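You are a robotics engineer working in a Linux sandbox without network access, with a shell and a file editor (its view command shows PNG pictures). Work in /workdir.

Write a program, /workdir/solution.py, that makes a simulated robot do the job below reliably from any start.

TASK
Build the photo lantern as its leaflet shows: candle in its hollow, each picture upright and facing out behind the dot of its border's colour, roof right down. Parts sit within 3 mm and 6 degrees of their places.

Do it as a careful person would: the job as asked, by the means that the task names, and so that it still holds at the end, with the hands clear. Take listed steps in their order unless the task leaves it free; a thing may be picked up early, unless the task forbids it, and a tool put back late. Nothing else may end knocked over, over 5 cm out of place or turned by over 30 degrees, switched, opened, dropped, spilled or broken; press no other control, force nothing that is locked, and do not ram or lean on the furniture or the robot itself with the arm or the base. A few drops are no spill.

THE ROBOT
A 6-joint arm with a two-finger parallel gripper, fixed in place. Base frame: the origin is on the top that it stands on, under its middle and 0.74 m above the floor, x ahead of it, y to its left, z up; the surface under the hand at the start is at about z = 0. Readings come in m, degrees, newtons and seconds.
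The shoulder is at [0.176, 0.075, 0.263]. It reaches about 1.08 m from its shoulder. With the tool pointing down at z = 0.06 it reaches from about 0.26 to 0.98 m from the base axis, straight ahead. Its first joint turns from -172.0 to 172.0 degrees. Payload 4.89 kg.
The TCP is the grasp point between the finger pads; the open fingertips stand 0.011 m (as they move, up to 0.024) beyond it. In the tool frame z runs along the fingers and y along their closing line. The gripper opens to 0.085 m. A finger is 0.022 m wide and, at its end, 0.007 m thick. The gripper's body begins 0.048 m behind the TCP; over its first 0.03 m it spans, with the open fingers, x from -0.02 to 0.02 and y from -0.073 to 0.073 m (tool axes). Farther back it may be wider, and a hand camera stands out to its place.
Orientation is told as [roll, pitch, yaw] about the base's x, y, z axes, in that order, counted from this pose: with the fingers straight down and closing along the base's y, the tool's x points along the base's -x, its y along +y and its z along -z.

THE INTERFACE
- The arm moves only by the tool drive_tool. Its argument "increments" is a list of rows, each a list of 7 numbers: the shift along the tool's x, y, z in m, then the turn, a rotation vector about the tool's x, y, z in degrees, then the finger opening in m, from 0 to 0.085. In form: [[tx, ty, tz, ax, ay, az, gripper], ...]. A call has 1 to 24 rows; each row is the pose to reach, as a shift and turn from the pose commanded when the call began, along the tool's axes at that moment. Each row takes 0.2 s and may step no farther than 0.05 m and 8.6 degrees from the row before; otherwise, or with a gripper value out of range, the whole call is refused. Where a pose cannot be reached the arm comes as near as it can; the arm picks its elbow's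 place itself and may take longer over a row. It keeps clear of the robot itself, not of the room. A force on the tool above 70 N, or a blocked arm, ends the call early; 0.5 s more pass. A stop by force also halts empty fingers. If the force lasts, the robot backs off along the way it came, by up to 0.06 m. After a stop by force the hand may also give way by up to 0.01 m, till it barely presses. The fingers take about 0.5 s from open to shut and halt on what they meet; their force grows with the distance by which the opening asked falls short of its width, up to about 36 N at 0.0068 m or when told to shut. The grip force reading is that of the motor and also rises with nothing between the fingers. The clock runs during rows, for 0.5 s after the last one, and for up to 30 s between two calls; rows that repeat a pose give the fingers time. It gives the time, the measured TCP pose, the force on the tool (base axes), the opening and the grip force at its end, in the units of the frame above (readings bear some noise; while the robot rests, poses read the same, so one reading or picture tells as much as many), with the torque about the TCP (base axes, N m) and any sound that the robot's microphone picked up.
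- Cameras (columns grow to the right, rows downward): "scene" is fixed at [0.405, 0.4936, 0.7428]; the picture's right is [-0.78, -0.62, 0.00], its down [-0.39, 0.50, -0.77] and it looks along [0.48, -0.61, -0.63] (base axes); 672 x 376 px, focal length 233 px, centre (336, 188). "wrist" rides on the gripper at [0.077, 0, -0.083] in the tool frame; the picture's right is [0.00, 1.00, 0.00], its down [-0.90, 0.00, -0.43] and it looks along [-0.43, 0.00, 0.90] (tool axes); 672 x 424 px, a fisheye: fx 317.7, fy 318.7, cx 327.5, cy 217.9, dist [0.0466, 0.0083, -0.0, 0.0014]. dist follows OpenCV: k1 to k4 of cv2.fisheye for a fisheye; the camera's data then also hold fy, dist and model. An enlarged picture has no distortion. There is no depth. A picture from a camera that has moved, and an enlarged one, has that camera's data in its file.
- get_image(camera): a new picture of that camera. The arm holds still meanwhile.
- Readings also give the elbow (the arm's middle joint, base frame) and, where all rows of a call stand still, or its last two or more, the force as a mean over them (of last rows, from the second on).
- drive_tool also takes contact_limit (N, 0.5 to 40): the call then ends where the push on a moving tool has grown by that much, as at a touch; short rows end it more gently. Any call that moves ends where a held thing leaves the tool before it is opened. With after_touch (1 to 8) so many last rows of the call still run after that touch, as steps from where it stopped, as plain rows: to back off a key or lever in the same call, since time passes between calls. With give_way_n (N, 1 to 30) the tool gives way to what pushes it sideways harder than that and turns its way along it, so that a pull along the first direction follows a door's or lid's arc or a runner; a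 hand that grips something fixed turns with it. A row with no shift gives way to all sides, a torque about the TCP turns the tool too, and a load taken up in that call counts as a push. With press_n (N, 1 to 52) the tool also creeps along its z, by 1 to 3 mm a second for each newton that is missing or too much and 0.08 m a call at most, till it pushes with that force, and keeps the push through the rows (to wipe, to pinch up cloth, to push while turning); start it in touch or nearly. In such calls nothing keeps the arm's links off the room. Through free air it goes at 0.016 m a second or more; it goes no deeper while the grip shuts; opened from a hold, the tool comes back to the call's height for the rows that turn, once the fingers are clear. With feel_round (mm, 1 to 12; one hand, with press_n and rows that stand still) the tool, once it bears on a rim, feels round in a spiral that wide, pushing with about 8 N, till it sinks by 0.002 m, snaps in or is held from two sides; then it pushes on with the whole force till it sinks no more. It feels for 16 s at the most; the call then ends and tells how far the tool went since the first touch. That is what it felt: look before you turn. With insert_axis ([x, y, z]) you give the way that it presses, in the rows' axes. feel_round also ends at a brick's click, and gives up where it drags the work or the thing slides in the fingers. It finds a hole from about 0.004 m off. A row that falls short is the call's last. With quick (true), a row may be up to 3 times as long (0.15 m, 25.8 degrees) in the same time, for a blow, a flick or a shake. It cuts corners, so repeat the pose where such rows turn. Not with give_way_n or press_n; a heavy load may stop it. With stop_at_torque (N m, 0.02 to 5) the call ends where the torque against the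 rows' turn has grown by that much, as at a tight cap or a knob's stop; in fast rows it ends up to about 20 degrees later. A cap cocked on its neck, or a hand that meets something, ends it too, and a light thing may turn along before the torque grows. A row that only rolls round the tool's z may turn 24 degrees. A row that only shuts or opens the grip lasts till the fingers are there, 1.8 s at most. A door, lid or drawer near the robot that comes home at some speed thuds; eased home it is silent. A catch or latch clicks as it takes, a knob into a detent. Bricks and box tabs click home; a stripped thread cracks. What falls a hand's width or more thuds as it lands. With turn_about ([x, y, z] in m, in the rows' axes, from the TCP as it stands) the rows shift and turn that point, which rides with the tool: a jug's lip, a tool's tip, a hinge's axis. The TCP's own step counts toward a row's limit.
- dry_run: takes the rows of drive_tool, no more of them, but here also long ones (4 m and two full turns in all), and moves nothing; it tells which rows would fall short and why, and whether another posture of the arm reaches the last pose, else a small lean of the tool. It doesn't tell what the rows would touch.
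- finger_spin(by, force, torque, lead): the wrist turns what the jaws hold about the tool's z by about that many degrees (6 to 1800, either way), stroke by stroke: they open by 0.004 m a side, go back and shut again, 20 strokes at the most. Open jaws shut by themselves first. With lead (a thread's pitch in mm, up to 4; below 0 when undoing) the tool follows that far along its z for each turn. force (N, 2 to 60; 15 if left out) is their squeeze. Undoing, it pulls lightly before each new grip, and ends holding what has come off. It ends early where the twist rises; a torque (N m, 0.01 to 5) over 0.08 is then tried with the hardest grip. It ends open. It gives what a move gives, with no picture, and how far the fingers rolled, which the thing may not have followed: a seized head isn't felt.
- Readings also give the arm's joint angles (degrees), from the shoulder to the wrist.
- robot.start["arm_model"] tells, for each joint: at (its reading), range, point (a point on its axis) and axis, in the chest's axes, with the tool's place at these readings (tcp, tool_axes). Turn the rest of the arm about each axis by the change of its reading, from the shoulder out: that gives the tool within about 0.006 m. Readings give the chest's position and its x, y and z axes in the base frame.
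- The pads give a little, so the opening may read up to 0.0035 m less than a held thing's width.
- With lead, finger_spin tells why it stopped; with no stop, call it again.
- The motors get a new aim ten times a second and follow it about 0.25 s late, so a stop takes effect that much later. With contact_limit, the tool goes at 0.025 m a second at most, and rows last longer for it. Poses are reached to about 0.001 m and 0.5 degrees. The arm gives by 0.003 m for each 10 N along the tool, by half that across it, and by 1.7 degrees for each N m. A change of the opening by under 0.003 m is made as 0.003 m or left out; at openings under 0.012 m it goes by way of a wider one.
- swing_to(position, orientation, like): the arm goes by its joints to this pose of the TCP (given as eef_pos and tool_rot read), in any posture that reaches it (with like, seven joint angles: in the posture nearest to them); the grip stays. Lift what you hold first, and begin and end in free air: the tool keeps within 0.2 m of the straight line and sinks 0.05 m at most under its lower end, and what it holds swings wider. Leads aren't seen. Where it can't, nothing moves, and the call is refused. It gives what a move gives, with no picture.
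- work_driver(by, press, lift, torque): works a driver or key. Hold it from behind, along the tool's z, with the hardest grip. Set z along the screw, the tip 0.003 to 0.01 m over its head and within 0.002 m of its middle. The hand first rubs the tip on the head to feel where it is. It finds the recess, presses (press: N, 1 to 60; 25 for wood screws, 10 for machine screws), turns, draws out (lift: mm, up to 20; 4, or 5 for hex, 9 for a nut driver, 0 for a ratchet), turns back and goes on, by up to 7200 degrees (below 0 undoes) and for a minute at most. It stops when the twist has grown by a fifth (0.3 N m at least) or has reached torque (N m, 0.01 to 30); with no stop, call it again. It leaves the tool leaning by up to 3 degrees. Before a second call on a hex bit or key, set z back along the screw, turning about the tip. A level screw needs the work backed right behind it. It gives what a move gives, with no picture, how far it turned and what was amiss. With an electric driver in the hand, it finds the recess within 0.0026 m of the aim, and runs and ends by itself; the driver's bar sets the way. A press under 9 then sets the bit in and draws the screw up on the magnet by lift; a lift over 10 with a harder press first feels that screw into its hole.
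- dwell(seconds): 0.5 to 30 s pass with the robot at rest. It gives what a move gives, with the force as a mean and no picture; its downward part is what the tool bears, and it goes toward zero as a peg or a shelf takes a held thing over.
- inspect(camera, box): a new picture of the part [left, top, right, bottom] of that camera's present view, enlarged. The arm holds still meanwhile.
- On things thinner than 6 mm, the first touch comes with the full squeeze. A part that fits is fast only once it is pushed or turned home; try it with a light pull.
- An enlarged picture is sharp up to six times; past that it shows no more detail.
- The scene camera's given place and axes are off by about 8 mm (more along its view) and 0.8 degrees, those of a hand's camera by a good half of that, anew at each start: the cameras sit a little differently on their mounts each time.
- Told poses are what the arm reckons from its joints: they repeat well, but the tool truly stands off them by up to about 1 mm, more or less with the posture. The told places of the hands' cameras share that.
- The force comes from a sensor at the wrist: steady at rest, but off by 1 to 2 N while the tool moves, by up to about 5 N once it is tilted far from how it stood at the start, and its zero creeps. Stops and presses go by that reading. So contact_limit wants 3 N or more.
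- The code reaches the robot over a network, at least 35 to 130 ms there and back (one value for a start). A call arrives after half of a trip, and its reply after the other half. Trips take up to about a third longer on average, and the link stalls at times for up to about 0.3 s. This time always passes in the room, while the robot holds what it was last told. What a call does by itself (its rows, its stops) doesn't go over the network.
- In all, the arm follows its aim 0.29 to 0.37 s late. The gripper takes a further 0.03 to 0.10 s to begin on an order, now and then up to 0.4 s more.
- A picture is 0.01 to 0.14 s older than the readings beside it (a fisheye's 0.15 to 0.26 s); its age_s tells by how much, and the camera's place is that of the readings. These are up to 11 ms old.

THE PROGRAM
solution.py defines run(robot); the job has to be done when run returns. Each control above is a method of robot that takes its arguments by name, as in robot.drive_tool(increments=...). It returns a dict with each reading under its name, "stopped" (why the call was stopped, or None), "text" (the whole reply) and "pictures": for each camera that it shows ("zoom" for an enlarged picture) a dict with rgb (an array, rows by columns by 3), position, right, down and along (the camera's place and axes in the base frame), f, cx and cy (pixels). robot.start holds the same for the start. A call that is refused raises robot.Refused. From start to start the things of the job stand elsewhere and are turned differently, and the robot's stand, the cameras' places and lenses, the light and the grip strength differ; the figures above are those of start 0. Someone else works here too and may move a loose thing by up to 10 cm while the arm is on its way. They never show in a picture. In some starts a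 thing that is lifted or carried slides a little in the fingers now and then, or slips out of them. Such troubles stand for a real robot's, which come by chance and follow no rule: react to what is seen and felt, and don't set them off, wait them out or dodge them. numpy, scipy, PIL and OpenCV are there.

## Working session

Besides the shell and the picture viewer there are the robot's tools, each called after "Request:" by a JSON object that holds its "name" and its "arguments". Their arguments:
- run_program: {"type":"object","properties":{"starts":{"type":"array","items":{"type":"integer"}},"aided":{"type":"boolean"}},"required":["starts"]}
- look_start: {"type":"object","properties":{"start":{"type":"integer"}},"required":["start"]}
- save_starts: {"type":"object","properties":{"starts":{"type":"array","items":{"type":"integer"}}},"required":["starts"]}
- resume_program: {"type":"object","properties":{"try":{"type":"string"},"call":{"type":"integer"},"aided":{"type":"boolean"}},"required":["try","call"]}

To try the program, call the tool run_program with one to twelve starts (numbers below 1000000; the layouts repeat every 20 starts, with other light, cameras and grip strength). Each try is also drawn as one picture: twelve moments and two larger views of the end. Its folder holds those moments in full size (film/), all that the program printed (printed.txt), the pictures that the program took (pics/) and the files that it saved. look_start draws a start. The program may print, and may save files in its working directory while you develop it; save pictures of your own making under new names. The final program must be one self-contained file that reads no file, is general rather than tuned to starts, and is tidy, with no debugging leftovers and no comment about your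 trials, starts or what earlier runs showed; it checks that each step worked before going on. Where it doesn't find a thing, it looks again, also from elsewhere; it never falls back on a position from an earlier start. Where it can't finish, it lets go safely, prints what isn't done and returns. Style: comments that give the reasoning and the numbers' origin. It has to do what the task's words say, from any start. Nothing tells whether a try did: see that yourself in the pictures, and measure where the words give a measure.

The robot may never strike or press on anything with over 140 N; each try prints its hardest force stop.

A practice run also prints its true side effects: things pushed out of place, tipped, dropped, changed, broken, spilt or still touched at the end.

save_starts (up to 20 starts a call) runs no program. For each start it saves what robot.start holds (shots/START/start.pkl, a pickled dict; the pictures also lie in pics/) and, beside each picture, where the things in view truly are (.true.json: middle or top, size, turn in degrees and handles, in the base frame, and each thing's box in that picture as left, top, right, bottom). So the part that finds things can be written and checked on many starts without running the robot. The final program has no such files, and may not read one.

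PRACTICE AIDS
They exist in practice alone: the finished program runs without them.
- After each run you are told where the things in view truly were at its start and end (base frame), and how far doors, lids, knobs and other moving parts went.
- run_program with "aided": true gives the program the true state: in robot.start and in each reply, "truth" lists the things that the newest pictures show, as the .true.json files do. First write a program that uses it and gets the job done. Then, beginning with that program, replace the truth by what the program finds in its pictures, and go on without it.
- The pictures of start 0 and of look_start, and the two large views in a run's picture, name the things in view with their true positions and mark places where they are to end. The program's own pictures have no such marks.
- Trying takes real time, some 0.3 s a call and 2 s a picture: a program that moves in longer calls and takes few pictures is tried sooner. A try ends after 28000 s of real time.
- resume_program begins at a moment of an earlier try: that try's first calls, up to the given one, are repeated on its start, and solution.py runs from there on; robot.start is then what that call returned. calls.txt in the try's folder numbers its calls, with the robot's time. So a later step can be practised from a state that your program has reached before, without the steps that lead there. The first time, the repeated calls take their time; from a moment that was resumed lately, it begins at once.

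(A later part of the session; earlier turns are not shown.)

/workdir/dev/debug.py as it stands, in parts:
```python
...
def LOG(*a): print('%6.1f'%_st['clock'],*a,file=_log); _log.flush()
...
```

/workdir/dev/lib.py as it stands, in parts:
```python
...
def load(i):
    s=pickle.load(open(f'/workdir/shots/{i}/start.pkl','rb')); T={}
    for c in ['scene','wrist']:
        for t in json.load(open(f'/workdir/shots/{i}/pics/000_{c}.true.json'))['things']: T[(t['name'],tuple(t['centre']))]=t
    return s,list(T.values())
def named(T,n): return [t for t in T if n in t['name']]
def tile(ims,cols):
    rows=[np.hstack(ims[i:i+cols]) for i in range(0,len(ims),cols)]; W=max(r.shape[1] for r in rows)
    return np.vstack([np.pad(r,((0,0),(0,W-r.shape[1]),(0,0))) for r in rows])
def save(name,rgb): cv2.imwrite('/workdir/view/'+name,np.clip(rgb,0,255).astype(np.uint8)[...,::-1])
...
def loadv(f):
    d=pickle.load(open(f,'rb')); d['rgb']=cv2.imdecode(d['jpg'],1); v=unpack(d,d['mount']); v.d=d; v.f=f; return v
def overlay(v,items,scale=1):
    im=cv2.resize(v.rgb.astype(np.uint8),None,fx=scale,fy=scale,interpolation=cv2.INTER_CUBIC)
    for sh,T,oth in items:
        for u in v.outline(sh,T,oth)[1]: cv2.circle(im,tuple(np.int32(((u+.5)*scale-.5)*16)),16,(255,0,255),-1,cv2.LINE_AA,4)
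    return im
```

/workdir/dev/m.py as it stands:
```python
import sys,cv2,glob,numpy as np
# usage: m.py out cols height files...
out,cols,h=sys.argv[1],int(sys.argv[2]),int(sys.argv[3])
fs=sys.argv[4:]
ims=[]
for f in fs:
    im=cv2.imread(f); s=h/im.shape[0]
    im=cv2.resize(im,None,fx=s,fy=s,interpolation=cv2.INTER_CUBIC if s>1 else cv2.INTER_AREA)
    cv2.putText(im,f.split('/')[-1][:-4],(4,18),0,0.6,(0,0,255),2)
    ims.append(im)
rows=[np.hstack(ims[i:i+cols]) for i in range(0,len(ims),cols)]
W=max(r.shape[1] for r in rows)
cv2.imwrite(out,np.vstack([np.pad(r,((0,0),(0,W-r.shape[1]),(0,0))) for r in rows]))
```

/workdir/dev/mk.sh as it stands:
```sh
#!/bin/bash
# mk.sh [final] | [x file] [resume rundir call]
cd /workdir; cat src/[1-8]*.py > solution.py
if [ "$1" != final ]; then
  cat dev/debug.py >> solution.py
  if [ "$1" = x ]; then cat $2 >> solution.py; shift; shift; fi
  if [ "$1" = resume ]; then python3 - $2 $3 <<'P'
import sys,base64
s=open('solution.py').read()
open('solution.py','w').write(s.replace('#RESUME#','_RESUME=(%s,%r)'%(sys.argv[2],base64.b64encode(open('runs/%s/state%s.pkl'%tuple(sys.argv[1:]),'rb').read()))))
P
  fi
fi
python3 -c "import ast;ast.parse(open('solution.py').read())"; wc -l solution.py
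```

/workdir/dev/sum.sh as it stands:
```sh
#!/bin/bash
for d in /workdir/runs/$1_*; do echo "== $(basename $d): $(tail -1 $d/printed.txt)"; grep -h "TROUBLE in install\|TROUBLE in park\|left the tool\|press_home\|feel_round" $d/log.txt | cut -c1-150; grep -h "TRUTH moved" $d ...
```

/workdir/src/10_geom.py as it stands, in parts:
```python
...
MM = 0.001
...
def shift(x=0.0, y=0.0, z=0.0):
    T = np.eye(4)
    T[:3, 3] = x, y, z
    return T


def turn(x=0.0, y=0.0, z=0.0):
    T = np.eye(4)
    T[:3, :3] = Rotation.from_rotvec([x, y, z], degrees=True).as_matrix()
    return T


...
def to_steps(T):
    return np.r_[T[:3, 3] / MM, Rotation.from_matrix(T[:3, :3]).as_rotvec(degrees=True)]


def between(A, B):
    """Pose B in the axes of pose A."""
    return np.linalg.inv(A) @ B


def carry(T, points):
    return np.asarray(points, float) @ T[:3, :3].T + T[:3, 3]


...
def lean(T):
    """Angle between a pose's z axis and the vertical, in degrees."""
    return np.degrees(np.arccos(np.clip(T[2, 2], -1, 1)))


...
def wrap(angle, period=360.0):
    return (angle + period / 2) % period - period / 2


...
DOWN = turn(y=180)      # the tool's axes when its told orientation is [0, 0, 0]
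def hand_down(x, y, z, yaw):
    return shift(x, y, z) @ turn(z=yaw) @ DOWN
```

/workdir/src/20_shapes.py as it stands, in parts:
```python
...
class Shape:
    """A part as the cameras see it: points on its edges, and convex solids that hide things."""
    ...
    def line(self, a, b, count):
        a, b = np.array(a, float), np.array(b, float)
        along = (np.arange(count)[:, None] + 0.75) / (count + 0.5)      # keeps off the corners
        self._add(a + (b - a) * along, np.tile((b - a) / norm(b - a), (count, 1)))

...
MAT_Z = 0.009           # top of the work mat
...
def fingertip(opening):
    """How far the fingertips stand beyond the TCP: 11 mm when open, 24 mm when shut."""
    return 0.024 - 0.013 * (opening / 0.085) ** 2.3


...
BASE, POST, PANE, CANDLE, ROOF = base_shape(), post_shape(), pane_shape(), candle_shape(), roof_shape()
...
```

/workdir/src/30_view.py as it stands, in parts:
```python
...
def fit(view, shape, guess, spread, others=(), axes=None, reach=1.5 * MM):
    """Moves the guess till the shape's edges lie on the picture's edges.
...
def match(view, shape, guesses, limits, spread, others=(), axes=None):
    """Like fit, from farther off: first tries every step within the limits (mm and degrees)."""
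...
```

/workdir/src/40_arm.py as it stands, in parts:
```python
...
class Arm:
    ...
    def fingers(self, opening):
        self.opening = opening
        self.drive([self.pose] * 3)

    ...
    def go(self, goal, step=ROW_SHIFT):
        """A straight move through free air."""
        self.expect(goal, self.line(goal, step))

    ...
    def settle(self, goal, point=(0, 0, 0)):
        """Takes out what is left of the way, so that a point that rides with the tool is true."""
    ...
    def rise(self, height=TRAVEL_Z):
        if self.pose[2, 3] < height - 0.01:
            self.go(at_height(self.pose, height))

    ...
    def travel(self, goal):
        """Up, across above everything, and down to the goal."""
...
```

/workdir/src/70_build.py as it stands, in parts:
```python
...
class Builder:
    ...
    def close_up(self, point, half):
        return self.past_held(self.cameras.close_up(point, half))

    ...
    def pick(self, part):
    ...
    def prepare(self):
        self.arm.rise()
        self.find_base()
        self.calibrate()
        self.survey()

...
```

Request:
{"name": "run_program", "arguments": {"starts": [12,13,14,15,16,17,18,19,23,24,25,26], "aided": true}}

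```text
start 12: the program ran to its end; ended at 532 s after 479 calls; force stops 0; side effects: none; picture: runs/025_start12/film.png
truly, at the start (base frame, m): plaster lantern base middle [0.399, -0.423, 0.022], turned -71.0 degrees; battery candle middle [0.468, -0.262, 0.027], turned 157.0 degrees; grooved post middle [0.789, -0.368, 0.073], turned -179.0 degrees; grooved post middle [0.735, -0.368, 0.073], turned -179.0 degrees; grooved post middle [0.681, -0.369, 0.073], turned -179.0 degrees; grooved post middle [0.627, -0.37, 0.073], turned -179.0 degrees; lake pane middle [0.149, -0.416, 0.058], turned -179.0 degrees; sunset pane middle [0.269, -0.414, 0.058], turned -179.0 degrees; daisy pane middle [0.267, -0.299, 0.058], turned -179.0 degrees; poppy pane middle [0.147, -0.301, 0.058], turned -179.0 degrees; lantern roof middle [0.706, -0.244, 0.043], turned -179.0 degrees; photo lantern project board middle [0.452, -0.328, 0.013], turned -179.0 degrees; photo lantern leaflet middle [0.444, -0.619, 0.133], turned -180.0 degrees
truly, at the end (base frame, m): plaster lantern base middle [0.399, -0.423, 0.022], turned -71.0 degrees; grooved post middle [0.348, -0.399, 0.085], turned -161.0 degrees; grooved post middle [0.423, -0.372, 0.085], turned -161.0 degrees; lantern roof middle [0.398, -0.424, 0.169], turned 109.0 degrees; photo lantern leaflet middle [0.444, -0.619, 0.133], turned -180.0 degrees; photo lantern project board middle [0.452, -0.328, 0.013], turned -179.0 degrees
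the roof isn't in the fingers
The lantern is built.

start 13: the program ran to its end; ended at 516 s after 438 calls; force stops 0; side effects: none; picture: runs/025_start13/film.png
truly, at the start (base frame, m): plaster lantern base middle [0.44, -0.312, 0.022], turned -101.0 degrees; battery candle middle [0.587, -0.26, 0.027], turned -179.0 degrees; grooved post middle [0.79, -0.36, 0.073], turned -179.0 degrees; grooved post middle [0.736, -0.361, 0.073], turned -179.0 degrees; grooved post middle [0.682, -0.363, 0.073], turned -179.0 degrees; grooved post middle [0.628, -0.364, 0.073], turned -179.0 degrees; lake pane middle [0.15, -0.415, 0.058], turned -179.0 degrees; sunset pane middle [0.27, -0.412, 0.058], turned -179.0 degrees; daisy pane middle [0.267, -0.297, 0.058], turned -179.0 degrees; poppy pane middle [0.148, -0.3, 0.058], turned -179.0 degrees; lantern roof middle [0.706, -0.237, 0.043], turned -179.0 degrees; photo lantern leaflet middle [0.342, -0.623, 0.133], turned -180.0 degrees; photo lantern project board middle [0.453, -0.324, 0.013], turned -179.0 degrees
truly, at the end (base frame, m): plaster lantern base middle [0.44, -0.312, 0.022], turned -101.0 degrees; grooved post middle [0.408, -0.265, 0.085], turned 169.0 degrees; grooved post middle [0.472, -0.359, 0.085], turned 169.0 degrees; grooved post middle [0.393, -0.344, 0.085], turned -100.0 degrees; daisy pane middle [0.432, -0.351, 0.084], turned -11.0 degrees; lantern roof middle [0.44, -0.312, 0.169], turned 169.0 degrees; photo lantern project board middle [0.453, -0.324, 0.013], turned -179.0 degrees; photo lantern leaflet middle [0.342, -0.623, 0.133], turned -180.0 degrees
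The lantern is built.

start 14: the program ran to its end; ended at 525 s after 434 calls; force stops 0; side effects: none; picture: runs/025_start14/film.png
truly, at the start (base frame, m): plaster lantern base middle [0.318, -0.501, 0.022], turned -100.0 degrees; battery candle middle [0.214, -0.371, 0.027], turned -89.0 degrees; grooved post middle [0.315, -0.168, 0.073], turned -89.0 degrees; grooved post middle [0.316, -0.222, 0.073], turned -89.0 degrees; grooved post middle [0.317, -0.276, 0.073], turned -89.0 degrees; grooved post middle [0.318, -0.33, 0.073], turned -89.0 degrees; lake pane middle [0.364, -0.809, 0.058], turned -89.0 degrees; sunset pane middle [0.362, -0.689, 0.058], turned -89.0 degrees; daisy pane middle [0.247, -0.691, 0.058], turned -89.0 degrees; poppy pane middle [0.249, -0.811, 0.058], turned -89.0 degrees; lantern roof middle [0.213, -0.269, 0.043], turned 19.0 degrees; cardboard base middle [0.321, -0.007, 0.005], turned 106.0 degrees; photo lantern leaflet middle [0.567, -0.531, 0.133], turned -91.0 degrees
truly, at the end (base frame, m): plaster lantern base middle [0.318, -0.502, 0.022], turned -100.0 degrees; grooved post middle [0.271, -0.534, 0.085], turned 170.0 degrees; grooved post middle [0.285, -0.455, 0.085], turned 170.0 degrees; grooved post middle [0.35, -0.548, 0.085], turned -100.0 degrees; grooved post middle [0.364, -0.469, 0.085], turned -100.0 degrees; daisy pane middle [0.31, -0.541, 0.084], turned -10.0 degrees; poppy pane middle [0.278, -0.494, 0.084], turned -100.0 degrees; lantern roof middle [0.318, -0.501, 0.169], turned -10.0 degrees; photo lantern project board middle [0.276, -0.505, 0.013], turned -89.0 degrees; photo lantern leaflet middle [0.567, -0.531, 0.133], turned -91.0 degrees
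The lantern is built.

start 15: the program ran to its end; ended at 501 s after 442 calls; force stops 0; side effects: none; picture: runs/025_start15/film.png
truly, at the start (base frame, m): plaster lantern base middle [0.403, -0.33, 0.022], turned 54.0 degrees; battery candle middle [0.583, -0.267, 0.027], turned -180.0 degrees; grooved post middle [0.784, -0.372, 0.073], turned -180.0 degrees; grooved post middle [0.73, -0.372, 0.073], turned -180.0 degrees; grooved post middle [0.676, -0.372, 0.073], turned -180.0 degrees; grooved post middle [0.622, -0.372, 0.073], turned -180.0 degrees; lake pane middle [0.143, -0.411, 0.058], turned -180.0 degrees; sunset pane middle [0.263, -0.411, 0.058], turned -180.0 degrees; daisy pane middle [0.263, -0.296, 0.058], turned -180.0 degrees; poppy pane middle [0.143, -0.296, 0.058], turned -180.0 degrees; lantern roof middle [0.707, -0.274, 0.043], turned -116.0 degrees
truly, at the end (base frame, m): plaster lantern base middle [0.403, -0.33, 0.022], turned 54.0 degrees; grooved post middle [0.347, -0.339, 0.085], turned 53.0 degrees; grooved post middle [0.394, -0.274, 0.085], turned 144.0 degrees; lantern roof middle [0.403, -0.331, 0.169], turned -126.0 degrees; photo lantern project board middle [0.448, -0.327, 0.013], turned -180.0 degrees; photo lantern leaflet middle [0.51, -0.618, 0.133], turned 179.0 degrees
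The lantern is built.

start 16: the program ran to its end; ended at 525 s after 477 calls; force stops 0; side effects: none; picture: runs/025_start16/film.png
truly, at the start (base frame, m): plaster lantern base middle [0.455, -0.396, 0.022], turned 19.0 degrees; battery candle middle [0.579, -0.251, 0.027], turned -61.0 degrees; grooved post middle [0.786, -0.373, 0.073], turned -180.0 degrees; grooved post middle [0.732, -0.373, 0.073], turned -180.0 degrees; grooved post middle [0.678, -0.373, 0.073], turned -180.0 degrees; grooved post middle [0.624, -0.374, 0.073], turned -180.0 degrees; lake pane middle [0.145, -0.416, 0.058], turned -180.0 degrees; sunset pane middle [0.265, -0.415, 0.058], turned -180.0 degrees; daisy pane middle [0.264, -0.3, 0.058], turned -180.0 degrees; poppy pane middle [0.144, -0.301, 0.058], turned -180.0 degrees; lantern roof middle [0.704, -0.248, 0.043], turned -180.0 degrees; photo lantern project board middle [0.449, -0.33, 0.013], turned -180.0 degrees
truly, at the end (base frame, m): plaster lantern base middle [0.455, -0.396, 0.022], turned 19.0 degrees; grooved post middle [0.48, -0.345, 0.085], turned 109.0 degrees; grooved post middle [0.404, -0.372, 0.085], turned -161.0 degrees; lantern roof middle [0.455, -0.396, 0.169], turned 109.0 degrees; photo lantern project board middle [0.449, -0.33, 0.013], turned -180.0 degrees; photo lantern leaflet middle [0.488, -0.621, 0.133], turned 179.0 degrees
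the arm didn't get there (stopped in row 5: the held thing left the tool; the commanded pose is now the measured one)
the roof isn't in the fingers
The lantern is built.

start 17: the program ran to its end; ended at 395 s after 468 calls; force stops 0; side effects: none; picture: runs/025_start17/film.png
truly, at the start (base frame, m): plaster lantern base middle [0.414, -0.398, 0.022], turned 82.0 degrees; battery candle middle [0.611, -0.274, 0.027], turned -174.0 degrees; grooved post middle [0.785, -0.368, 0.073], turned -180.0 degrees; grooved post middle [0.731, -0.368, 0.073], turned -180.0 degrees; grooved post middle [0.677, -0.369, 0.073], turned -180.0 degrees; grooved post middle [0.623, -0.369, 0.073], turned -180.0 degrees; lake pane middle [0.144, -0.408, 0.058], turned -180.0 degrees; sunset pane middle [0.264, -0.408, 0.058], turned -180.0 degrees; daisy pane middle [0.264, -0.293, 0.058], turned -180.0 degrees; poppy pane middle [0.144, -0.293, 0.058], turned -180.0 degrees; lantern roof middle [0.704, -0.243, 0.043], turned -180.0 degrees; photo lantern project board middle [0.449, -0.324, 0.013], turned -180.0 degrees
truly, at the end (base frame, m): plaster lantern base middle [0.414, -0.398, 0.022], turned 82.0 degrees; battery candle middle [0.414, -0.398, 0.047], turned 119.0 degrees; grooved post middle [0.448, -0.443, 0.085], turned 172.0 degrees; grooved post middle [0.522, -0.374, 0.03], turned 173.0 degrees; grooved post middle [0.379, -0.353, 0.085], turned 83.0 degrees; grooved post middle [0.369, -0.433, 0.085], turned 172.0 degrees; lake pane middle [0.144, -0.408, 0.058], turned -180.0 degrees; sunset pane middle [0.264, -0.408, 0.058], turned -180.0 degrees; daisy pane middle [0.264, -0.293, 0.058], turned -180.0 degrees; poppy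 pane middle [0.144, -0.293, 0.058], turned -180.0 degrees; lantern roof middle [0.704, -0.244, 0.043], turned -180.0 degrees; photo lantern leaflet middle [0.54, -0.613, 0.133], turned 179.0 degrees; photo lantern project board middle [0.449, -0.324, 0.013], turned -180.0 degrees
the arm didn't get there (stopped in row 7: the held thing left the tool; the commanded pose is now the measured one)
the post 4 isn't in the fingers
the post 4 is nowhere to be seen
the post 4 is nowhere to be seen
the post 4 is nowhere to be seen
there is no way to take the post 4
Not done: post 4, blue pane, orange pane, green pane, red pane, roof

start 18: the program ran to its end; ended at 488 s after 431 calls; force stops 0; side effects: none; picture: runs/025_start18/film.png
truly, at the start (base frame, m): plaster lantern base middle [0.423, -0.414, 0.022], turned -8.0 degrees; battery candle middle [0.545, -0.281, 0.027], turned 125.0 degrees; grooved post middle [0.802, -0.382, 0.073], turned 179.0 degrees; grooved post middle [0.748, -0.381, 0.073], turned 179.0 degrees; grooved post middle [0.694, -0.38, 0.073], turned 179.0 degrees; grooved post middle [0.64, -0.38, 0.073], turned 179.0 degrees; lake pane middle [0.161, -0.411, 0.058], turned 179.0 degrees; sunset pane middle [0.281, -0.413, 0.058], turned 179.0 degrees; daisy pane middle [0.282, -0.298, 0.058], turned 179.0 degrees; poppy pane middle [0.162, -0.296, 0.058], turned 179.0 degrees; lantern roof middle [0.723, -0.256, 0.043], turned 179.0 degrees; photo lantern leaflet middle [0.474, -0.626, 0.133], turned -179.0 degrees
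truly, at the end (base frame, m): plaster lantern base middle [0.423, -0.414, 0.022], turned -8.0 degrees; grooved post middle [0.468, -0.379, 0.085], turned 82.0 degrees; grooved post middle [0.389, -0.368, 0.085], turned 172.0 degrees; lantern roof middle [0.422, -0.413, 0.169], turned 82.0 degrees; photo lantern leaflet middle [0.474, -0.626, 0.133], turned -179.0 degrees; photo lantern project board middle [0.467, -0.332, 0.013], turned 179.0 degrees
The lantern is built.

start 19: the program ran to its end; ended at 603 s after 567 calls; force stops 0; side effects: none; picture: runs/025_start19/film.png
truly, at the start (base frame, m): plaster lantern base middle [0.494, -0.056, 0.022], turned 160.0 degrees; battery candle middle [0.497, 0.11, 0.027], turned -135.0 degrees; grooved post middle [0.713, 0.177, 0.073], turned -135.0 degrees; grooved post middle [0.675, 0.139, 0.073], turned -135.0 degrees; grooved post middle [0.637, 0.101, 0.073], turned -135.0 degrees; grooved post middle [0.599, 0.063, 0.073], turned -135.0 degrees; lake pane middle [0.287, -0.303, 0.058], turned -135.0 degrees; sunset pane middle [0.372, -0.218, 0.058], turned -135.0 degrees; daisy pane middle [0.291, -0.137, 0.058], turned -135.0 degrees; poppy pane middle [0.206, -0.222, 0.058], turned -135.0 degrees; lantern roof middle [0.549, 0.191, 0.043], turned 134.0 degrees; photo lantern leaflet middle [0.667, -0.213, 0.133], turned -135.0 degrees; photo lantern project board middle [0.444, -0.028, 0.013], turned -135.0 degrees
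truly, at the end (base frame, m): plaster lantern base middle [0.494, -0.056, 0.022], turned 160.0 degrees; grooved post middle [0.546, -0.032, 0.085], turned -110.0 degrees; grooved post middle [0.47, -0.005, 0.085], turned -110.0 degrees; grooved post middle [0.518, -0.107, 0.085], turned 158.0 degrees; grooved post middle [0.443, -0.08, 0.085], turned 160.0 degrees; lake pane middle [0.48, -0.094, 0.084], turned -20.0 degrees; sunset pane middle [0.533, -0.069, 0.084], turned 70.0 degrees; daisy pane middle [0.457, -0.042, 0.084], turned -109.0 degrees; poppy pane middle [0.507, -0.018, 0.084], turned 160.0 degrees; lantern roof middle [0.532, 0.113, 0.05], turned 105.0 degrees; photo lantern project board middle [0.444, -0.028, 0.013], turned -135.0 degrees; cardboard base middle [0.833, 0.259, 0.005], turned 45.0 degrees
the arm didn't get there (stopped in row 5: the held thing left the tool; the commanded pose is now the measured one)
the roof isn't in the fingers
the roof isn't where it was
the roof isn't where it was
the roof isn't where it was
the roof isn't where it was
Not done: roof

start 23: the program ran to its end; ended at 479 s after 456 calls; force stops 0; side effects: none; picture: runs/025_start23/film.png
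truly, at the start (base frame, m): plaster lantern base middle [0.574, -0.001, 0.022], turned -178.0 degrees; battery candle middle [0.543, 0.182, 0.027], turned -144.0 degrees; grooved post middle [0.749, 0.213, 0.073], turned -135.0 degrees; grooved post middle [0.711, 0.175, 0.073], turned -135.0 degrees; grooved post middle [0.672, 0.136, 0.073], turned -135.0 degrees; grooved post middle [0.634, 0.098, 0.073], turned -135.0 degrees; lake pane middle [0.323, -0.268, 0.058], turned -135.0 degrees; sunset pane middle [0.408, -0.183, 0.058], turned -135.0 degrees; daisy pane middle [0.326, -0.101, 0.058], turned -135.0 degrees; poppy pane middle [0.241, -0.186, 0.058], turned -135.0 degrees; lantern roof middle [0.641, 0.227, 0.043], turned -126.0 degrees; photo lantern leaflet middle [0.643, -0.245, 0.133], turned -135.0 degrees
truly, at the end (base frame, m): plaster lantern base middle [0.574, -0.001, 0.022], turned -178.0 degrees; grooved post middle [0.533, 0.037, 0.085], turned -178.0 degrees; grooved post middle [0.613, 0.04, 0.085], turned -178.0 degrees; grooved post middle [0.535, -0.043, 0.085], turned -178.0 degrees; poppy pane middle [0.573, 0.039, 0.084], turned -178.0 degrees; lantern roof middle [0.574, -0.002, 0.169], turned -88.0 degrees; photo lantern project board middle [0.479, 0.007, 0.013], turned -135.0 degrees; photo lantern leaflet middle [0.643, -0.245, 0.133], turned -135.0 degrees
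The lantern is built.

start 24: the program ran to its end; ended at 535 s after 489 calls; force stops 0; side effects: none; picture: runs/025_start24/film.png
truly, at the start (base frame, m): plaster lantern base middle [0.509, -0.037, 0.022], turned 53.0 degrees; battery candle middle [0.535, 0.167, 0.027], turned 163.0 degrees; grooved post middle [0.749, 0.213, 0.073], turned -135.0 degrees; grooved post middle [0.711, 0.175, 0.073], turned -135.0 degrees; grooved post middle [0.672, 0.136, 0.073], turned -135.0 degrees; grooved post middle [0.634, 0.098, 0.073], turned -135.0 degrees; lake pane middle [0.323, -0.268, 0.058], turned -135.0 degrees; sunset pane middle [0.408, -0.183, 0.058], turned -135.0 degrees; daisy pane middle [0.326, -0.102, 0.058], turned -135.0 degrees; poppy pane middle [0.241, -0.186, 0.058], turned -135.0 degrees; lantern roof middle [0.603, 0.244, 0.043], turned -135.0 degrees; photo lantern project board middle [0.479, 0.007, 0.013], turned -135.0 degrees; cardboard base middle [0.851, 0.37, 0.005], turned 44.0 degrees
truly, at the end (base frame, m): plaster lantern base middle [0.509, -0.037, 0.022], turned 53.0 degrees; grooved post middle [0.453, -0.045, 0.085], turned -126.0 degrees; grooved post middle [0.501, 0.019, 0.085], turned 144.0 degrees; grooved post middle [0.565, -0.029, 0.085], turned -126.0 degrees; lake pane middle [0.477, -0.013, 0.084], turned -126.0 degrees; daisy pane middle [0.533, -0.005, 0.084], turned 144.0 degrees; lantern roof middle [0.509, -0.037, 0.169], turned 144.0 degrees; photo lantern project board middle [0.479, 0.007, 0.013], turned -135.0 degrees; photo lantern leaflet middle [0.705, -0.175, 0.133], turned -136.0 degrees
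the candle isn't where it was
The lantern is built.

start 25: the program ran to its end; ended at 492 s after 451 calls; force stops 0; side effects: none; picture: runs/025_start25/film.png
truly, at the start (base frame, m): plaster lantern base middle [0.391, -0.32, 0.022], turned 102.0 degrees; battery candle middle [0.597, -0.258, 0.027], turned -43.0 degrees; grooved post middle [0.776, -0.378, 0.073], turned 180.0 degrees; grooved post middle [0.722, -0.378, 0.073], turned 180.0 degrees; grooved post middle [0.668, -0.378, 0.073], turned 180.0 degrees; grooved post middle [0.614, -0.378, 0.073], turned 180.0 degrees; lake pane middle [0.135, -0.416, 0.058], turned 180.0 degrees; sunset pane middle [0.255, -0.416, 0.058], turned 180.0 degrees; daisy pane middle [0.255, -0.301, 0.058], turned 180.0 degrees; poppy pane middle [0.135, -0.301, 0.058], turned 180.0 degrees; lantern roof middle [0.695, -0.253, 0.043], turned 180.0 degrees; photo lantern project board middle [0.44, -0.333, 0.013], turned 180.0 degrees
truly, at the end (base frame, m): plaster lantern base middle [0.391, -0.32, 0.022], turned 102.0 degrees; grooved post middle [0.422, -0.272, 0.085], turned 103.0 degrees; grooved post middle [0.344, -0.289, 0.085], turned 101.0 degrees; sunset pane middle [0.399, -0.359, 0.084], turned 12.0 degrees; lantern roof middle [0.391, -0.32, 0.169], turned 102.0 degrees; photo lantern project board middle [0.44, -0.333, 0.013], turned 180.0 degrees; photo lantern leaflet middle [0.386, -0.624, 0.133], turned 179.0 degrees
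The lantern is built.

start 26: the program ran to its end; ended at 473 s after 434 calls; force stops 0; side effects: none; picture: runs/025_start26/film.png
truly, at the start (base frame, m): plaster lantern base middle [0.412, -0.423, 0.022], turned 6.0 degrees; battery candle middle [0.544, -0.263, 0.027], turned 157.0 degrees; grooved post middle [0.803, -0.361, 0.073], turned -179.0 degrees; grooved post middle [0.749, -0.362, 0.073], turned -179.0 degrees; grooved post middle [0.695, -0.364, 0.073], turned -179.0 degrees; grooved post middle [0.641, -0.365, 0.073], turned -179.0 degrees; lake pane middle [0.164, -0.415, 0.058], turned -179.0 degrees; sunset pane middle [0.283, -0.412, 0.058], turned -179.0 degrees; daisy pane middle [0.281, -0.297, 0.058], turned -179.0 degrees; poppy pane middle [0.161, -0.3, 0.058], turned -179.0 degrees; lantern roof middle [0.704, -0.248, 0.043], turned 178.0 degrees; photo lantern project board middle [0.466, -0.324, 0.013], turned -179.0 degrees
truly, at the end (base frame, m): plaster lantern base middle [0.412, -0.423, 0.022], turned 6.0 degrees; lantern roof middle [0.412, -0.424, 0.169], turned 95.0 degrees; photo lantern leaflet middle [0.461, -0.628, 0.133], turned -180.0 degrees; photo lantern project board middle [0.466, -0.324, 0.013], turned -179.0 degrees
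The lantern is built.
```

```bash
cd /workdir; dev/sum.sh 025; for s in 12 16 17 19; do echo "--- $s"; grep -m1 -B7 "TROUBLE in install" runs/025_start$s/log.txt | cut -c1-190; done
```

```text
== 025_start12: The lantern is built.
 460.6   !! TROUBLE in install the roof isn't in the fingers at [ 706.  -243.8   99.2]
   lowers 10 lowshares: locate_posts/POST/0.00 locate_posts/POST/0.00 locate_posts/POST/0.00 locate_posts/POST/0.00 locate_posts/POST/0.00 
== 025_start13: The lantern is built.
   lowers 10 lowshares: locate_posts/POST/0.00 locate_posts/POST/0.00 locate_posts/POST/0.00 locate_posts/POST/0.00 locate_posts/POST/0.00 
== 025_start14: The lantern is built.
   lowers 10 lowshares: locate_held/PANE/0.53 locate_held/PANE/0.55 locate_held/PANE/0.49 locate_held/PANE/0.45 locate_held/PANE/0.50 locate_posts/POST/0.00 locate_posts/POST/0.00 locate_posts/POST/0.00 locate_posts/POST/0.00 locate_posts/POST/0.00 locate_posts/POST/0.00 
== 025_start15: The lantern is built.
   lowers 10 lowshares: locate_posts/POST/0.00 locate_posts/POST/0.00 locate_posts/POST/0.00 locate_posts/POST/0.00 
== 025_start16: The lantern is built.
 457.7       drive go {} left [  0.22  -1.58 -52.7   -0.1   -0.     0.  ] F [0.7, 0.0, -0.3] w 0.0 stopped in row 5: the held thing left the tool []
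 457.7   !! TROUBLE in place the arm didn't get there (stopped in row 5: the held thing left the tool; the commanded pose is now the measured one) at 
 457.7   !! TROUBLE in install the arm didn't get there (stopped in row 5: the held thing left the tool; the commanded pose is now the measured one) a
 463.1        TRUTH moved lantern roof [0.704, -0.248, 0.043] -180.0 -> [0.704, -0.245, 0.043] -178.0 0
   lowers 10 lowshares: locate_posts/POST/0.00 locate_posts/POST/0.00 locate_posts/POST/0.00 locate_posts/POST/0.00 locate_posts/POST/0.00 locate_posts/POST/0.00 
== 025_start17: Not done: post 4, blue pane, orange pane, green pane, red pane, roof
 252.7       drive travel {} left [64.49 -8.38  0.56 -0.3  -0.19  1.61] F [-0.7, 0.4, -1.2] w 0.0 stopped in row 7: the held thing left the tool ['hea
 252.7   !! TROUBLE in place the arm didn't get there (stopped in row 7: the held thing left the tool; the commanded pose is now the measured one) at 
 252.7   !! TROUBLE in install the arm didn't get there (stopped in row 7: the held thing left the tool; the commanded pose is now the measured one) a
 272.2   !! TROUBLE in install the post 4 is nowhere to be seen at [ 510.9 -422.1  379.5]
 306.1   !! TROUBLE in install the post 4 is nowhere to be seen at [ 511.8 -421.8  379.9]
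 340.5   !! TROUBLE in install the post 4 is nowhere to be seen at [ 511.6 -422.1  380.5]
 374.1   !! TROUBLE in install there is no way to take the post 4 at [ 510.6 -422.4  380. ]
   lowers 5 lowshares: 
== 025_start18: The lantern is built.
   lowers 10 lowshares: locate_held/PANE/0.57 locate_posts/POST/0.00 locate_posts/POST/0.00 locate_posts/POST/0.00 locate_posts/POST/0.00 locate_posts/POST/0.00 locate_posts/POST/0.00 
== 025_start19: Not done: roof
 489.0       drive travel {} left [  48.28 -110.47   -1.02    0.39    0.35   30.83] F [-0.3, 0.0, 0.4] w 0.0 stopped in row 5: the held thing left the
 489.0   !! TROUBLE in place the arm didn't get there (stopped in row 5: the held thing left the tool; the commanded pose is now the measured one) at 
 489.0   !! TROUBLE in install the arm didn't get there (stopped in row 5: the held thing left the tool; the commanded pose is now the measured one) a
 516.7   !! TROUBLE in install the roof isn't where it was at [497.9 217.6 299.6]
 545.2   !! TROUBLE in install the roof isn't where it was at [506.6 222.9 300.3]
 574.0   !! TROUBLE in install the roof isn't where it was at [500.2 220.5 299.7]
 602.9   !! TROUBLE in install the roof isn't where it was at [506.1 223.9 300.4]
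 492.5        TRUTH moved lantern roof [0.549, 0.191, 0.043] 134.0 -> [0.532, 0.113, 0.05] 105.0 6
   lowers 9 lowshares: locate/PANE/0.59 locate/ROOF/0.36 locate/ROOF/0.33 locate/ROOF/0.37 locate/ROOF/0.34 locate/ROOF/0.35 locate/ROOF/0.35 locate/ROOF/0.37 locate/ROOF/0.37 
== 025_start23: The lantern is built.
   lowers 10 lowshares: locate_posts/POST/0.00 locate_posts/POST/0.00 locate_posts/POST/0.00 locate_posts/POST/0.00 locate_posts/POST/0.00 locate_posts/POST/0.00 locate_posts/POST/0.00 
== 025_start24: The lantern is built.
  74.0   !! TROUBLE in install the candle isn't where it was at [535.2 167.3  88.9]
  74.0        TRUTH moved battery candle [0.535, 0.167, 0.027] 163.0 -> [0.463, 0.124, 0.027] 170.0 0
   lowers 10 lowshares: locate/CANDLE/0.07 locate/PANE/0.58 locate_held/PANE/0.58 locate_posts/POST/0.00 locate_posts/POST/0.00 locate_posts/POST/0.00 locate_posts/POST/0.00 
== 025_start25: The lantern is built.
   lowers 10 lowshares: locate/PANE/0.55 locate_posts/POST/0.00 locate_posts/POST/0.00 locate_posts/POST/0.00 locate_posts/POST/0.00 locate_posts/POST/0.00 
== 025_start26: The lantern is built.
   lowers 10 lowshares: locate_posts/POST/0.00 locate_posts/POST/0.00 locate/PANE/0.54 locate_held/PANE/0.57 locate_held/PANE/0.55 locate_posts/POST/0.00 locate_posts/POST/0.56 locate_posts/POST/0.00 locate_posts/POST/0.00 locate_posts/POST/0.00 locate_posts/POST/0.00 locate_posts/POST/0.00 locate_posts/POST/0.00 
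--- 12
 443.0 install roof (call 398)
 443.0 pick roof 
 448.2     match 078 locate ROOF [ 2.24 -2.49  0.5   0.02  0.01  0.85] share 0.99 n 205
 448.2     fit 078 locate ROOF [-0.01  0.01  0.03  0.01  0.    0.  ] share 0.99 n 205
 452.5     match 079 locate ROOF [ 0.27 -0.74 -0.01 -0.04 -0.02  0.01] share 0.98 n 163
 456.1       drive pick {'contact_limit': 6} left [-0.45  0.57  0.09 -0.39  0.09 -0.06] F [0.1, 0.0, 0.3] w 0.054  []
 460.6   !! TROUBLE in pick the roof isn't in the fingers at [ 706.  -243.8   99.2]
 460.6   !! TROUBLE in install the roof isn't in the fingers at [ 706.  -243.8   99.2]
--- 16
 441.9     fit 078 locate ROOF [ 0.   -0.01  0.01 -0.03 -0.02 -0.  ] share 0.98 n 205
 446.3     match 079 locate ROOF [-0.34  0.17 -0.3  -0.09 -0.01 -0.01] share 1.00 n 160
 451.1       drive pick {'contact_limit': 6} left [-0.1   0.3   0.19  0.11  0.02  0.02] F [0.6, 0.6, 0.5] w 0.054  []
 456.0     grip [-0.07  0.   62.19] w 0.0316 lean 0.1 j7 -32.7
 456.0 place roof 
 457.7       drive go {} left [  0.22  -1.58 -52.7   -0.1   -0.     0.  ] F [0.7, 0.0, -0.3] w 0.0 stopped in row 5: the held thing left the tool []
 457.7   !! TROUBLE in place the arm didn't get there (stopped in row 5: the held thing left the tool; the commanded pose is now the measured one) at [ 704.8 -247.   247.3]
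 457.7   !! TROUBLE in install the arm didn't get there (stopped in row 5: the held thing left the tool; the commanded pose is now the measured one) at [ 704.8 -247.   247.3]
--- 17
 236.2     fit 046 locate POST [-0.05  0.08  0.28 -0.02 -0.02  0.01] share 0.96 n 162
 240.2     match 047 locate POST [ 0.65 -0.91  0.19 -0.18 -0.03  0.02] share 0.86 n 116
 244.2       drive pick {'contact_limit': 6} left [ 0.26  0.15 -0.24  0.15  0.1   0.03] F [-0.7, -0.1, -0.3] w 0.0361  []
 248.9     grip [ 0.43  0.   99.86] w 0.0141 lean 0.2 j7 -38.9
 248.9 place post 4 
 252.7       drive travel {} left [64.49 -8.38  0.56 -0.3  -0.19  1.61] F [-0.7, 0.4, -1.2] w 0.0 stopped in row 7: the held thing left the tool ['heard: thud']
 252.7   !! TROUBLE in place the arm didn't get there (stopped in row 7: the held thing left the tool; the commanded pose is now the measured one) at [ 510.5 -372.6  300.4]
 252.7   !! TROUBLE in install the arm didn't get there (stopped in row 7: the held thing left the tool; the commanded pose is now the measured one) at [ 510.5 -372.6  300.4]
--- 19
 471.6     fit 078 locate ROOF [ 0.01 -0.01 -0.03  0.   -0.   -0.  ] share 1.00 n 205
 475.9     match 079 locate ROOF [-0.4  -0.    0.5  -0.02 -0.03  0.05] share 0.98 n 166
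 480.6       drive pick {'contact_limit': 6} left [ 0.42 -0.38 -0.27  0.01 -0.04  0.1 ] F [0.4, -0.3, 0.6] w 0.054  []
 485.2     grip [ 0.31  0.   62.63] w 0.0315 lean 0.0 j7 -37.6
 485.2 place roof 
 489.0       drive travel {} left [  48.28 -110.47   -1.02    0.39    0.35   30.83] F [-0.3, 0.0, 0.4] w 0.0 stopped in row 5: the held thing left the tool ['heard: thud']
 489.0   !! TROUBLE in place the arm didn't get there (stopped in row 5: the held thing left the tool; the commanded pose is now the measured one) at [520.9  62.6 299.9]
 489.0   !! TROUBLE in install the arm didn't get there (stopped in row 5: the held thing left the tool; the commanded pose is now the measured one) at [520.9  62.6 299.9]
```

```bash
cd /workdir; ls runs/025_start17/v*.jpg | tail -22 | tr '\n' ' '; python3 dev/m.py view/m1.png 2 400 runs/025_start17/v048.jpg runs/025_start17/v050.jpg runs/025_start19/v080.jpg runs/025_start19/v085.jpg && echo ok
```

```text
runs/025_start17/v046.jpg runs/025_start17/v047.jpg runs/025_start17/v048.jpg runs/025_start17/v049.jpg runs/025_start17/v050.jpg runs/025_start17/v051.jpg runs/025_start17/v052.jpg runs/025_start17/v053.jpg runs/025_start17/v054.jpg runs/025_start17/v055.jpg runs/025_start17/v056.jpg runs/025_start17/v057.jpg runs/025_start17/v058.jpg runs/025_start17/v059.jpg runs/025_start17/v060.jpg runs/025_start17/v061.jpg runs/025_start17/v062.jpg runs/025_start17/v063.jpg runs/025_start17/v064.jpg runs/025_start17/v065.jpg runs/025_start17/v066.jpg runs/025_start17/v067.jpg ok
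```

View /workdir/view/m1.png

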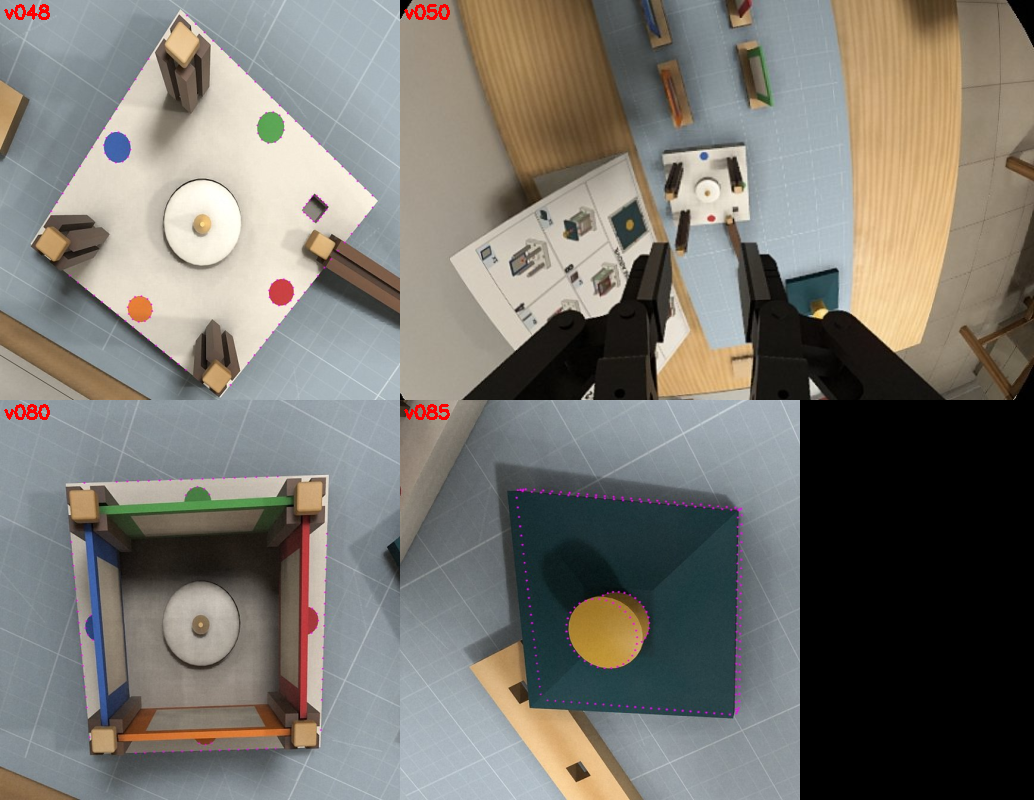

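```bash
cd /workdir; cp -r src bak/src_025; cat > dev/t12.py <<'E'
exec(open('/workdir/dev/lib.py').read())
for i in range(0,20):
    s,T=load(i); L=named(T,'leaflet'); M=named(T,'board')
    if L and M:
        Tm=shift(*M[0]['centre'])@turn(z=M[0]['yaw']); 
        if i<1: print(L[0],M[0])
        print(i,carry(np.linalg.inv(Tm),L[0]['centre']).round(3),L[0]['size'],round(wrap(L[0]['yaw']-M[0]['yaw'])),end=' | ')
print()
d='runs/025_start18'
fs=[f for f in sorted(glob.glob(d+'/v0[01]*.pkl')) if 'survey' in pickle.load(open(f,'rb'))['by']]
V=[loadv(f) for f in fs]; L=[t for v in V for t in v.d['truth'] if 'leaflet' in t['name']][0]; print(L)
T=shift(*L['centre'][:2])@turn(z=L['yaw']); hx,hy=np.array(L['size'][:2])*500
S=Shape()
for a,b in [((-hx,-hy,0),(hx,-hy,0)),((-hx,hy,0),(hx,hy,0)),((-hx,0,265),(hx,0,265)),((-hx,-hy,0),(-hx,0,265)),((hx,-hy,0),(hx,0,265)),((-hx,hy,0),(-hx,0,265)),((hx,hy,0),(hx,0,265))]: S.line(a,b,20)
save('m1.png',tile([overlay(v,[(S,T,())]) for v in V],2))
E
python3 dev/t12.py
```

```text
3 [0.06 0.29 0.12] [0.42, 0.193, 0.265] 0 | 4 [-0.03  0.29  0.12] [0.42, 0.193, 0.265] -1 | 6 [0.01 0.3  0.12] [0.42, 0.193, 0.265] -1 | 7 [0.04 0.3  0.12] [0.42, 0.193, 0.265] -1 | 8 [0.   0.28 0.12] [0.42, 0.193, 0.265] 0 | 9 [0.04 0.29 0.12] [0.42, 0.193, 0.265] 1 | 12 [0.01 0.29 0.12] [0.42, 0.193, 0.265] -1 | 13 [0.12 0.3  0.12] [0.42, 0.193, 0.265] -1 | 14 [-0.57 -0.09  0.13] [0.42, 0.193, 0.265] 163 | 19 [-0.03  0.29  0.12] [0.42, 0.193, 0.265] 0 | 
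{'name': 'photo lantern leaflet', 'centre': [0.474, -0.626, 0.133], 'size': [0.42, 0.193, 0.265], 'yaw': -179.0, 'tilt': 0, 'foot_top_z': [0.0, 0.265]}
```

View /workdir/view/m1.png

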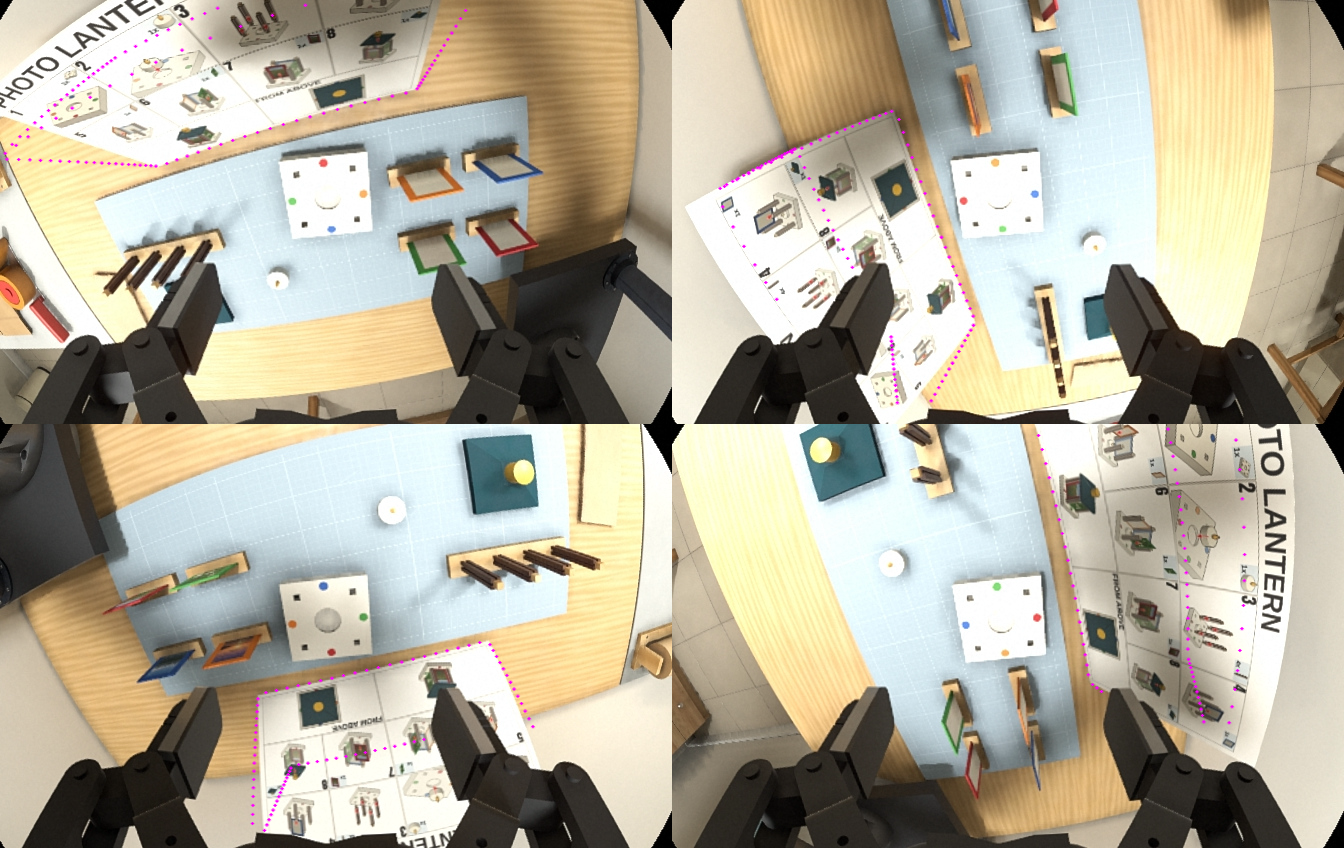

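```bash
cd /workdir; grep "install blue" runs/025_start18/log.txt; cat > dev/x4.py <<'E'
def T_of(name): return [t for t in _st['truth'] if name in t['name']][0]
def experiment(robot):
    b=Builder(robot); b.prepare(); arm=b.arm; part=b.parts[5]
    b.pick(part)
    spot=shift(.585,-.27,MAT_Z)@turn(z=90)
    for rep,(p,push) in enumerate(((45,3),(45,3),(52,3))):
        if rep==0:
            tool=shift(z=.004)@spot@turn(x=-15)@np.linalg.inv(b.grip)
            arm.travel(tool); arm.fingers(.085); b.held=None; robot.dwell(seconds=1); arm.rise()
        arm.travel(hand_down(.55,-.27,.25,0)); v=b.close_up(np.array([.53,-.27,.01]),.09); t=T_of('lake'); LOG(t)
        c=np.array(t['centre']); best=None
        for hd in range(0,180,6):
            G=shift(c[0],c[1],MAT_Z+.0015)@turn(z=hd)@turn(x=-90)@shift(z=-.049)
            pose,sh=fit.__closure__[0].cell_contents(v,PANE,G,[2,.2,2,.2,3,.2],(),G@shift(z=.049),4*MM)
            if best is None or sh>best[1]: best=pose,sh
        pose=best[0]; LOG('lying',to_steps(pose),best[1])
        if pose[0,2]>0: pose=pose@shift(z=.049)@turn(y=180)@shift(z=-.049)
        tip=fingertip(.072)
        gs=[turn(z=s)@shift(x=.0015,z=.078)@DOWN@turn(y=-p)@shift(x=.011,z=-tip) for s in (90,-90)]
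        grasp=min(gs,key=lambda g:(pose@g)[2,2]); tool=pose@grasp; LOG('lean',180-lean(tool),tool[:3,3],tool[:3,2])
        arm.opening=.082; arm.travel(shift(z=.12)@tool); arm.go(shift(z=.03)@tool)
        v=b.close_up(carry(pose,[0,0,.049]),.07); pose,sh=match(v,PANE,[pose],[2,0,2,0,0,0],[1,.3,1,.2,.5,.2]); tool=pose@grasp
        arm.go(shift(z=.008)@tool,step=.008); arm.settle(shift(z=.008)@tool)
        arm.line(shift(z=-.01)@tool,step=.001,contact_limit=push); LOG('touch at',(arm.pose-tool)[:3,3]*1000,arm.reading['force'])
        arm.go(shift(z=.002)@arm.pose); LOG('up',(arm.pose-tool)[:3,3]*1000,arm.reading['force'])
        arm.fingers(0); LOG('closed',arm.width,arm.reading['force'],arm.reading['grasp_force'],(arm.pose-tool)[:3,3]*1000)
        b.held,b.grip=part,between(arm.pose,pose)
        def look(tag):
            LOG(tag,arm.width,arm.reading['force']); v=b.cameras.close_up(carry(arm.pose@b.grip,[0,0,.049]),.075)
            P,sh=match(v,PANE,[v.tool@b.grip],[4,0,4,0,20,0],[1,.5,1,.5,3,.5],(),v.tool@shift(x=-.009,z=tip-.002)); b.grip=between(v.tool,P)
        look('closed'); arm.go(shift(z=.025)@arm.pose,step=.006); look('lifted')
        arm.rise(); look('risen')
        if arm.width<.06: b.held=None; arm.fingers(.085); continue
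        home=arm.pose
        arm.go(arm.pose@turn(y=90)) if (arm.pose@turn(y=90))[2,2]<0 else arm.go(arm.pose@turn(y=-90)); look('upright')
        robot.dwell(seconds=5); look('later')
        arm.go(home); look('back'); arm.go(shift(z=.01)@tool); arm.fingers(.085); b.held=None; arm.rise()
E
dev/mk.sh x dev/x4.py resume 025_start18 $(grep "install blue" runs/025_start18/log.txt | sed 's/.*call //;s/)//')
```

```text
 262.3 install blue pane (call 235)
1403 solution.py
```

Request:
{"name": "resume_program", "arguments": {"try": "025_start18", "call": 235, "aided": true}}

```text
start 18: the program crashed; ended at 324 s after 46 calls; force stops 0; side effects: none; picture: runs/026_start18/film.png
truly, at the start (base frame, m): plaster lantern base middle [0.423, -0.414, 0.022], turned -8.0 degrees; battery candle middle [0.545, -0.281, 0.027], turned 125.0 degrees; grooved post middle [0.802, -0.382, 0.073], turned 179.0 degrees; grooved post middle [0.748, -0.381, 0.073], turned 179.0 degrees; grooved post middle [0.694, -0.38, 0.073], turned 179.0 degrees; grooved post middle [0.64, -0.38, 0.073], turned 179.0 degrees; lake pane middle [0.161, -0.411, 0.058], turned 179.0 degrees; sunset pane middle [0.281, -0.413, 0.058], turned 179.0 degrees; daisy pane middle [0.282, -0.298, 0.058], turned 179.0 degrees; poppy pane middle [0.162, -0.296, 0.058], turned 179.0 degrees; lantern roof middle [0.723, -0.256, 0.043], turned 179.0 degrees; photo lantern leaflet middle [0.474, -0.626, 0.133], turned -179.0 degrees
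truly, at the end (base frame, m): plaster lantern base middle [0.423, -0.414, 0.022], turned -8.0 degrees; battery candle middle [0.423, -0.413, 0.047], turned 87.0 degrees; grooved post middle [0.457, -0.459, 0.085], turned 82.0 degrees; grooved post middle [0.377, -0.448, 0.085], turned 82.0 degrees; grooved post middle [0.467, -0.379, 0.085], turned 82.0 degrees; grooved post middle [0.388, -0.369, 0.085], turned 172.0 degrees; lake pane middle [0.532, -0.27, 0.01], turned -90.0 degrees; sunset pane middle [0.281, -0.413, 0.058], turned 179.0 degrees; daisy pane middle [0.282, -0.298, 0.058], turned 179.0 degrees; poppy pane middle [0.162, -0.296, 0.058], turned 179.0 degrees; lantern roof middle [0.723, -0.256, 0.043], turned 179.0 degrees; photo lantern project board middle [0.467, -0.332, 0.013], turned 179.0 degrees; photo lantern leaflet middle [0.474, -0.626, 0.133], turned -179.0 degrees; cardboard base middle [0.934, -0.241, 0.005], turned -5.0 degrees
Traceback (most recent call last):
  File "solution.py", line 1366, in run
    globals().get('experiment',_run)(robot)
    ~~~~~~~~~~~~~~~~~~~~~~~~~~~~~~~~^^^^^^^
  File "solution.py", line 1397, in experiment
    look('closed'); arm.go(shift(z=.025)@arm.pose,step=.006); look('lifted')
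                    ~~~~~~^^^^^^^^^^^^^^^^^^^^^^^^^^^^^^^^^^
  File "solution.py", line 622, in go
    self.expect(goal, self.line(goal, step))
    ~~~~~~~~~~~^^^^^^^^^^^^^^^^^^^^^^^^^^^^^
  File "solution.py", line 627, in expect
    raise Trouble(f"the arm didn't get there ({stopped or 'it fell short'})")
<run_path>.Trouble: the arm didn't get there (stopped in row 4: the held thing left the tool; the commanded pose is now the measured one)
```

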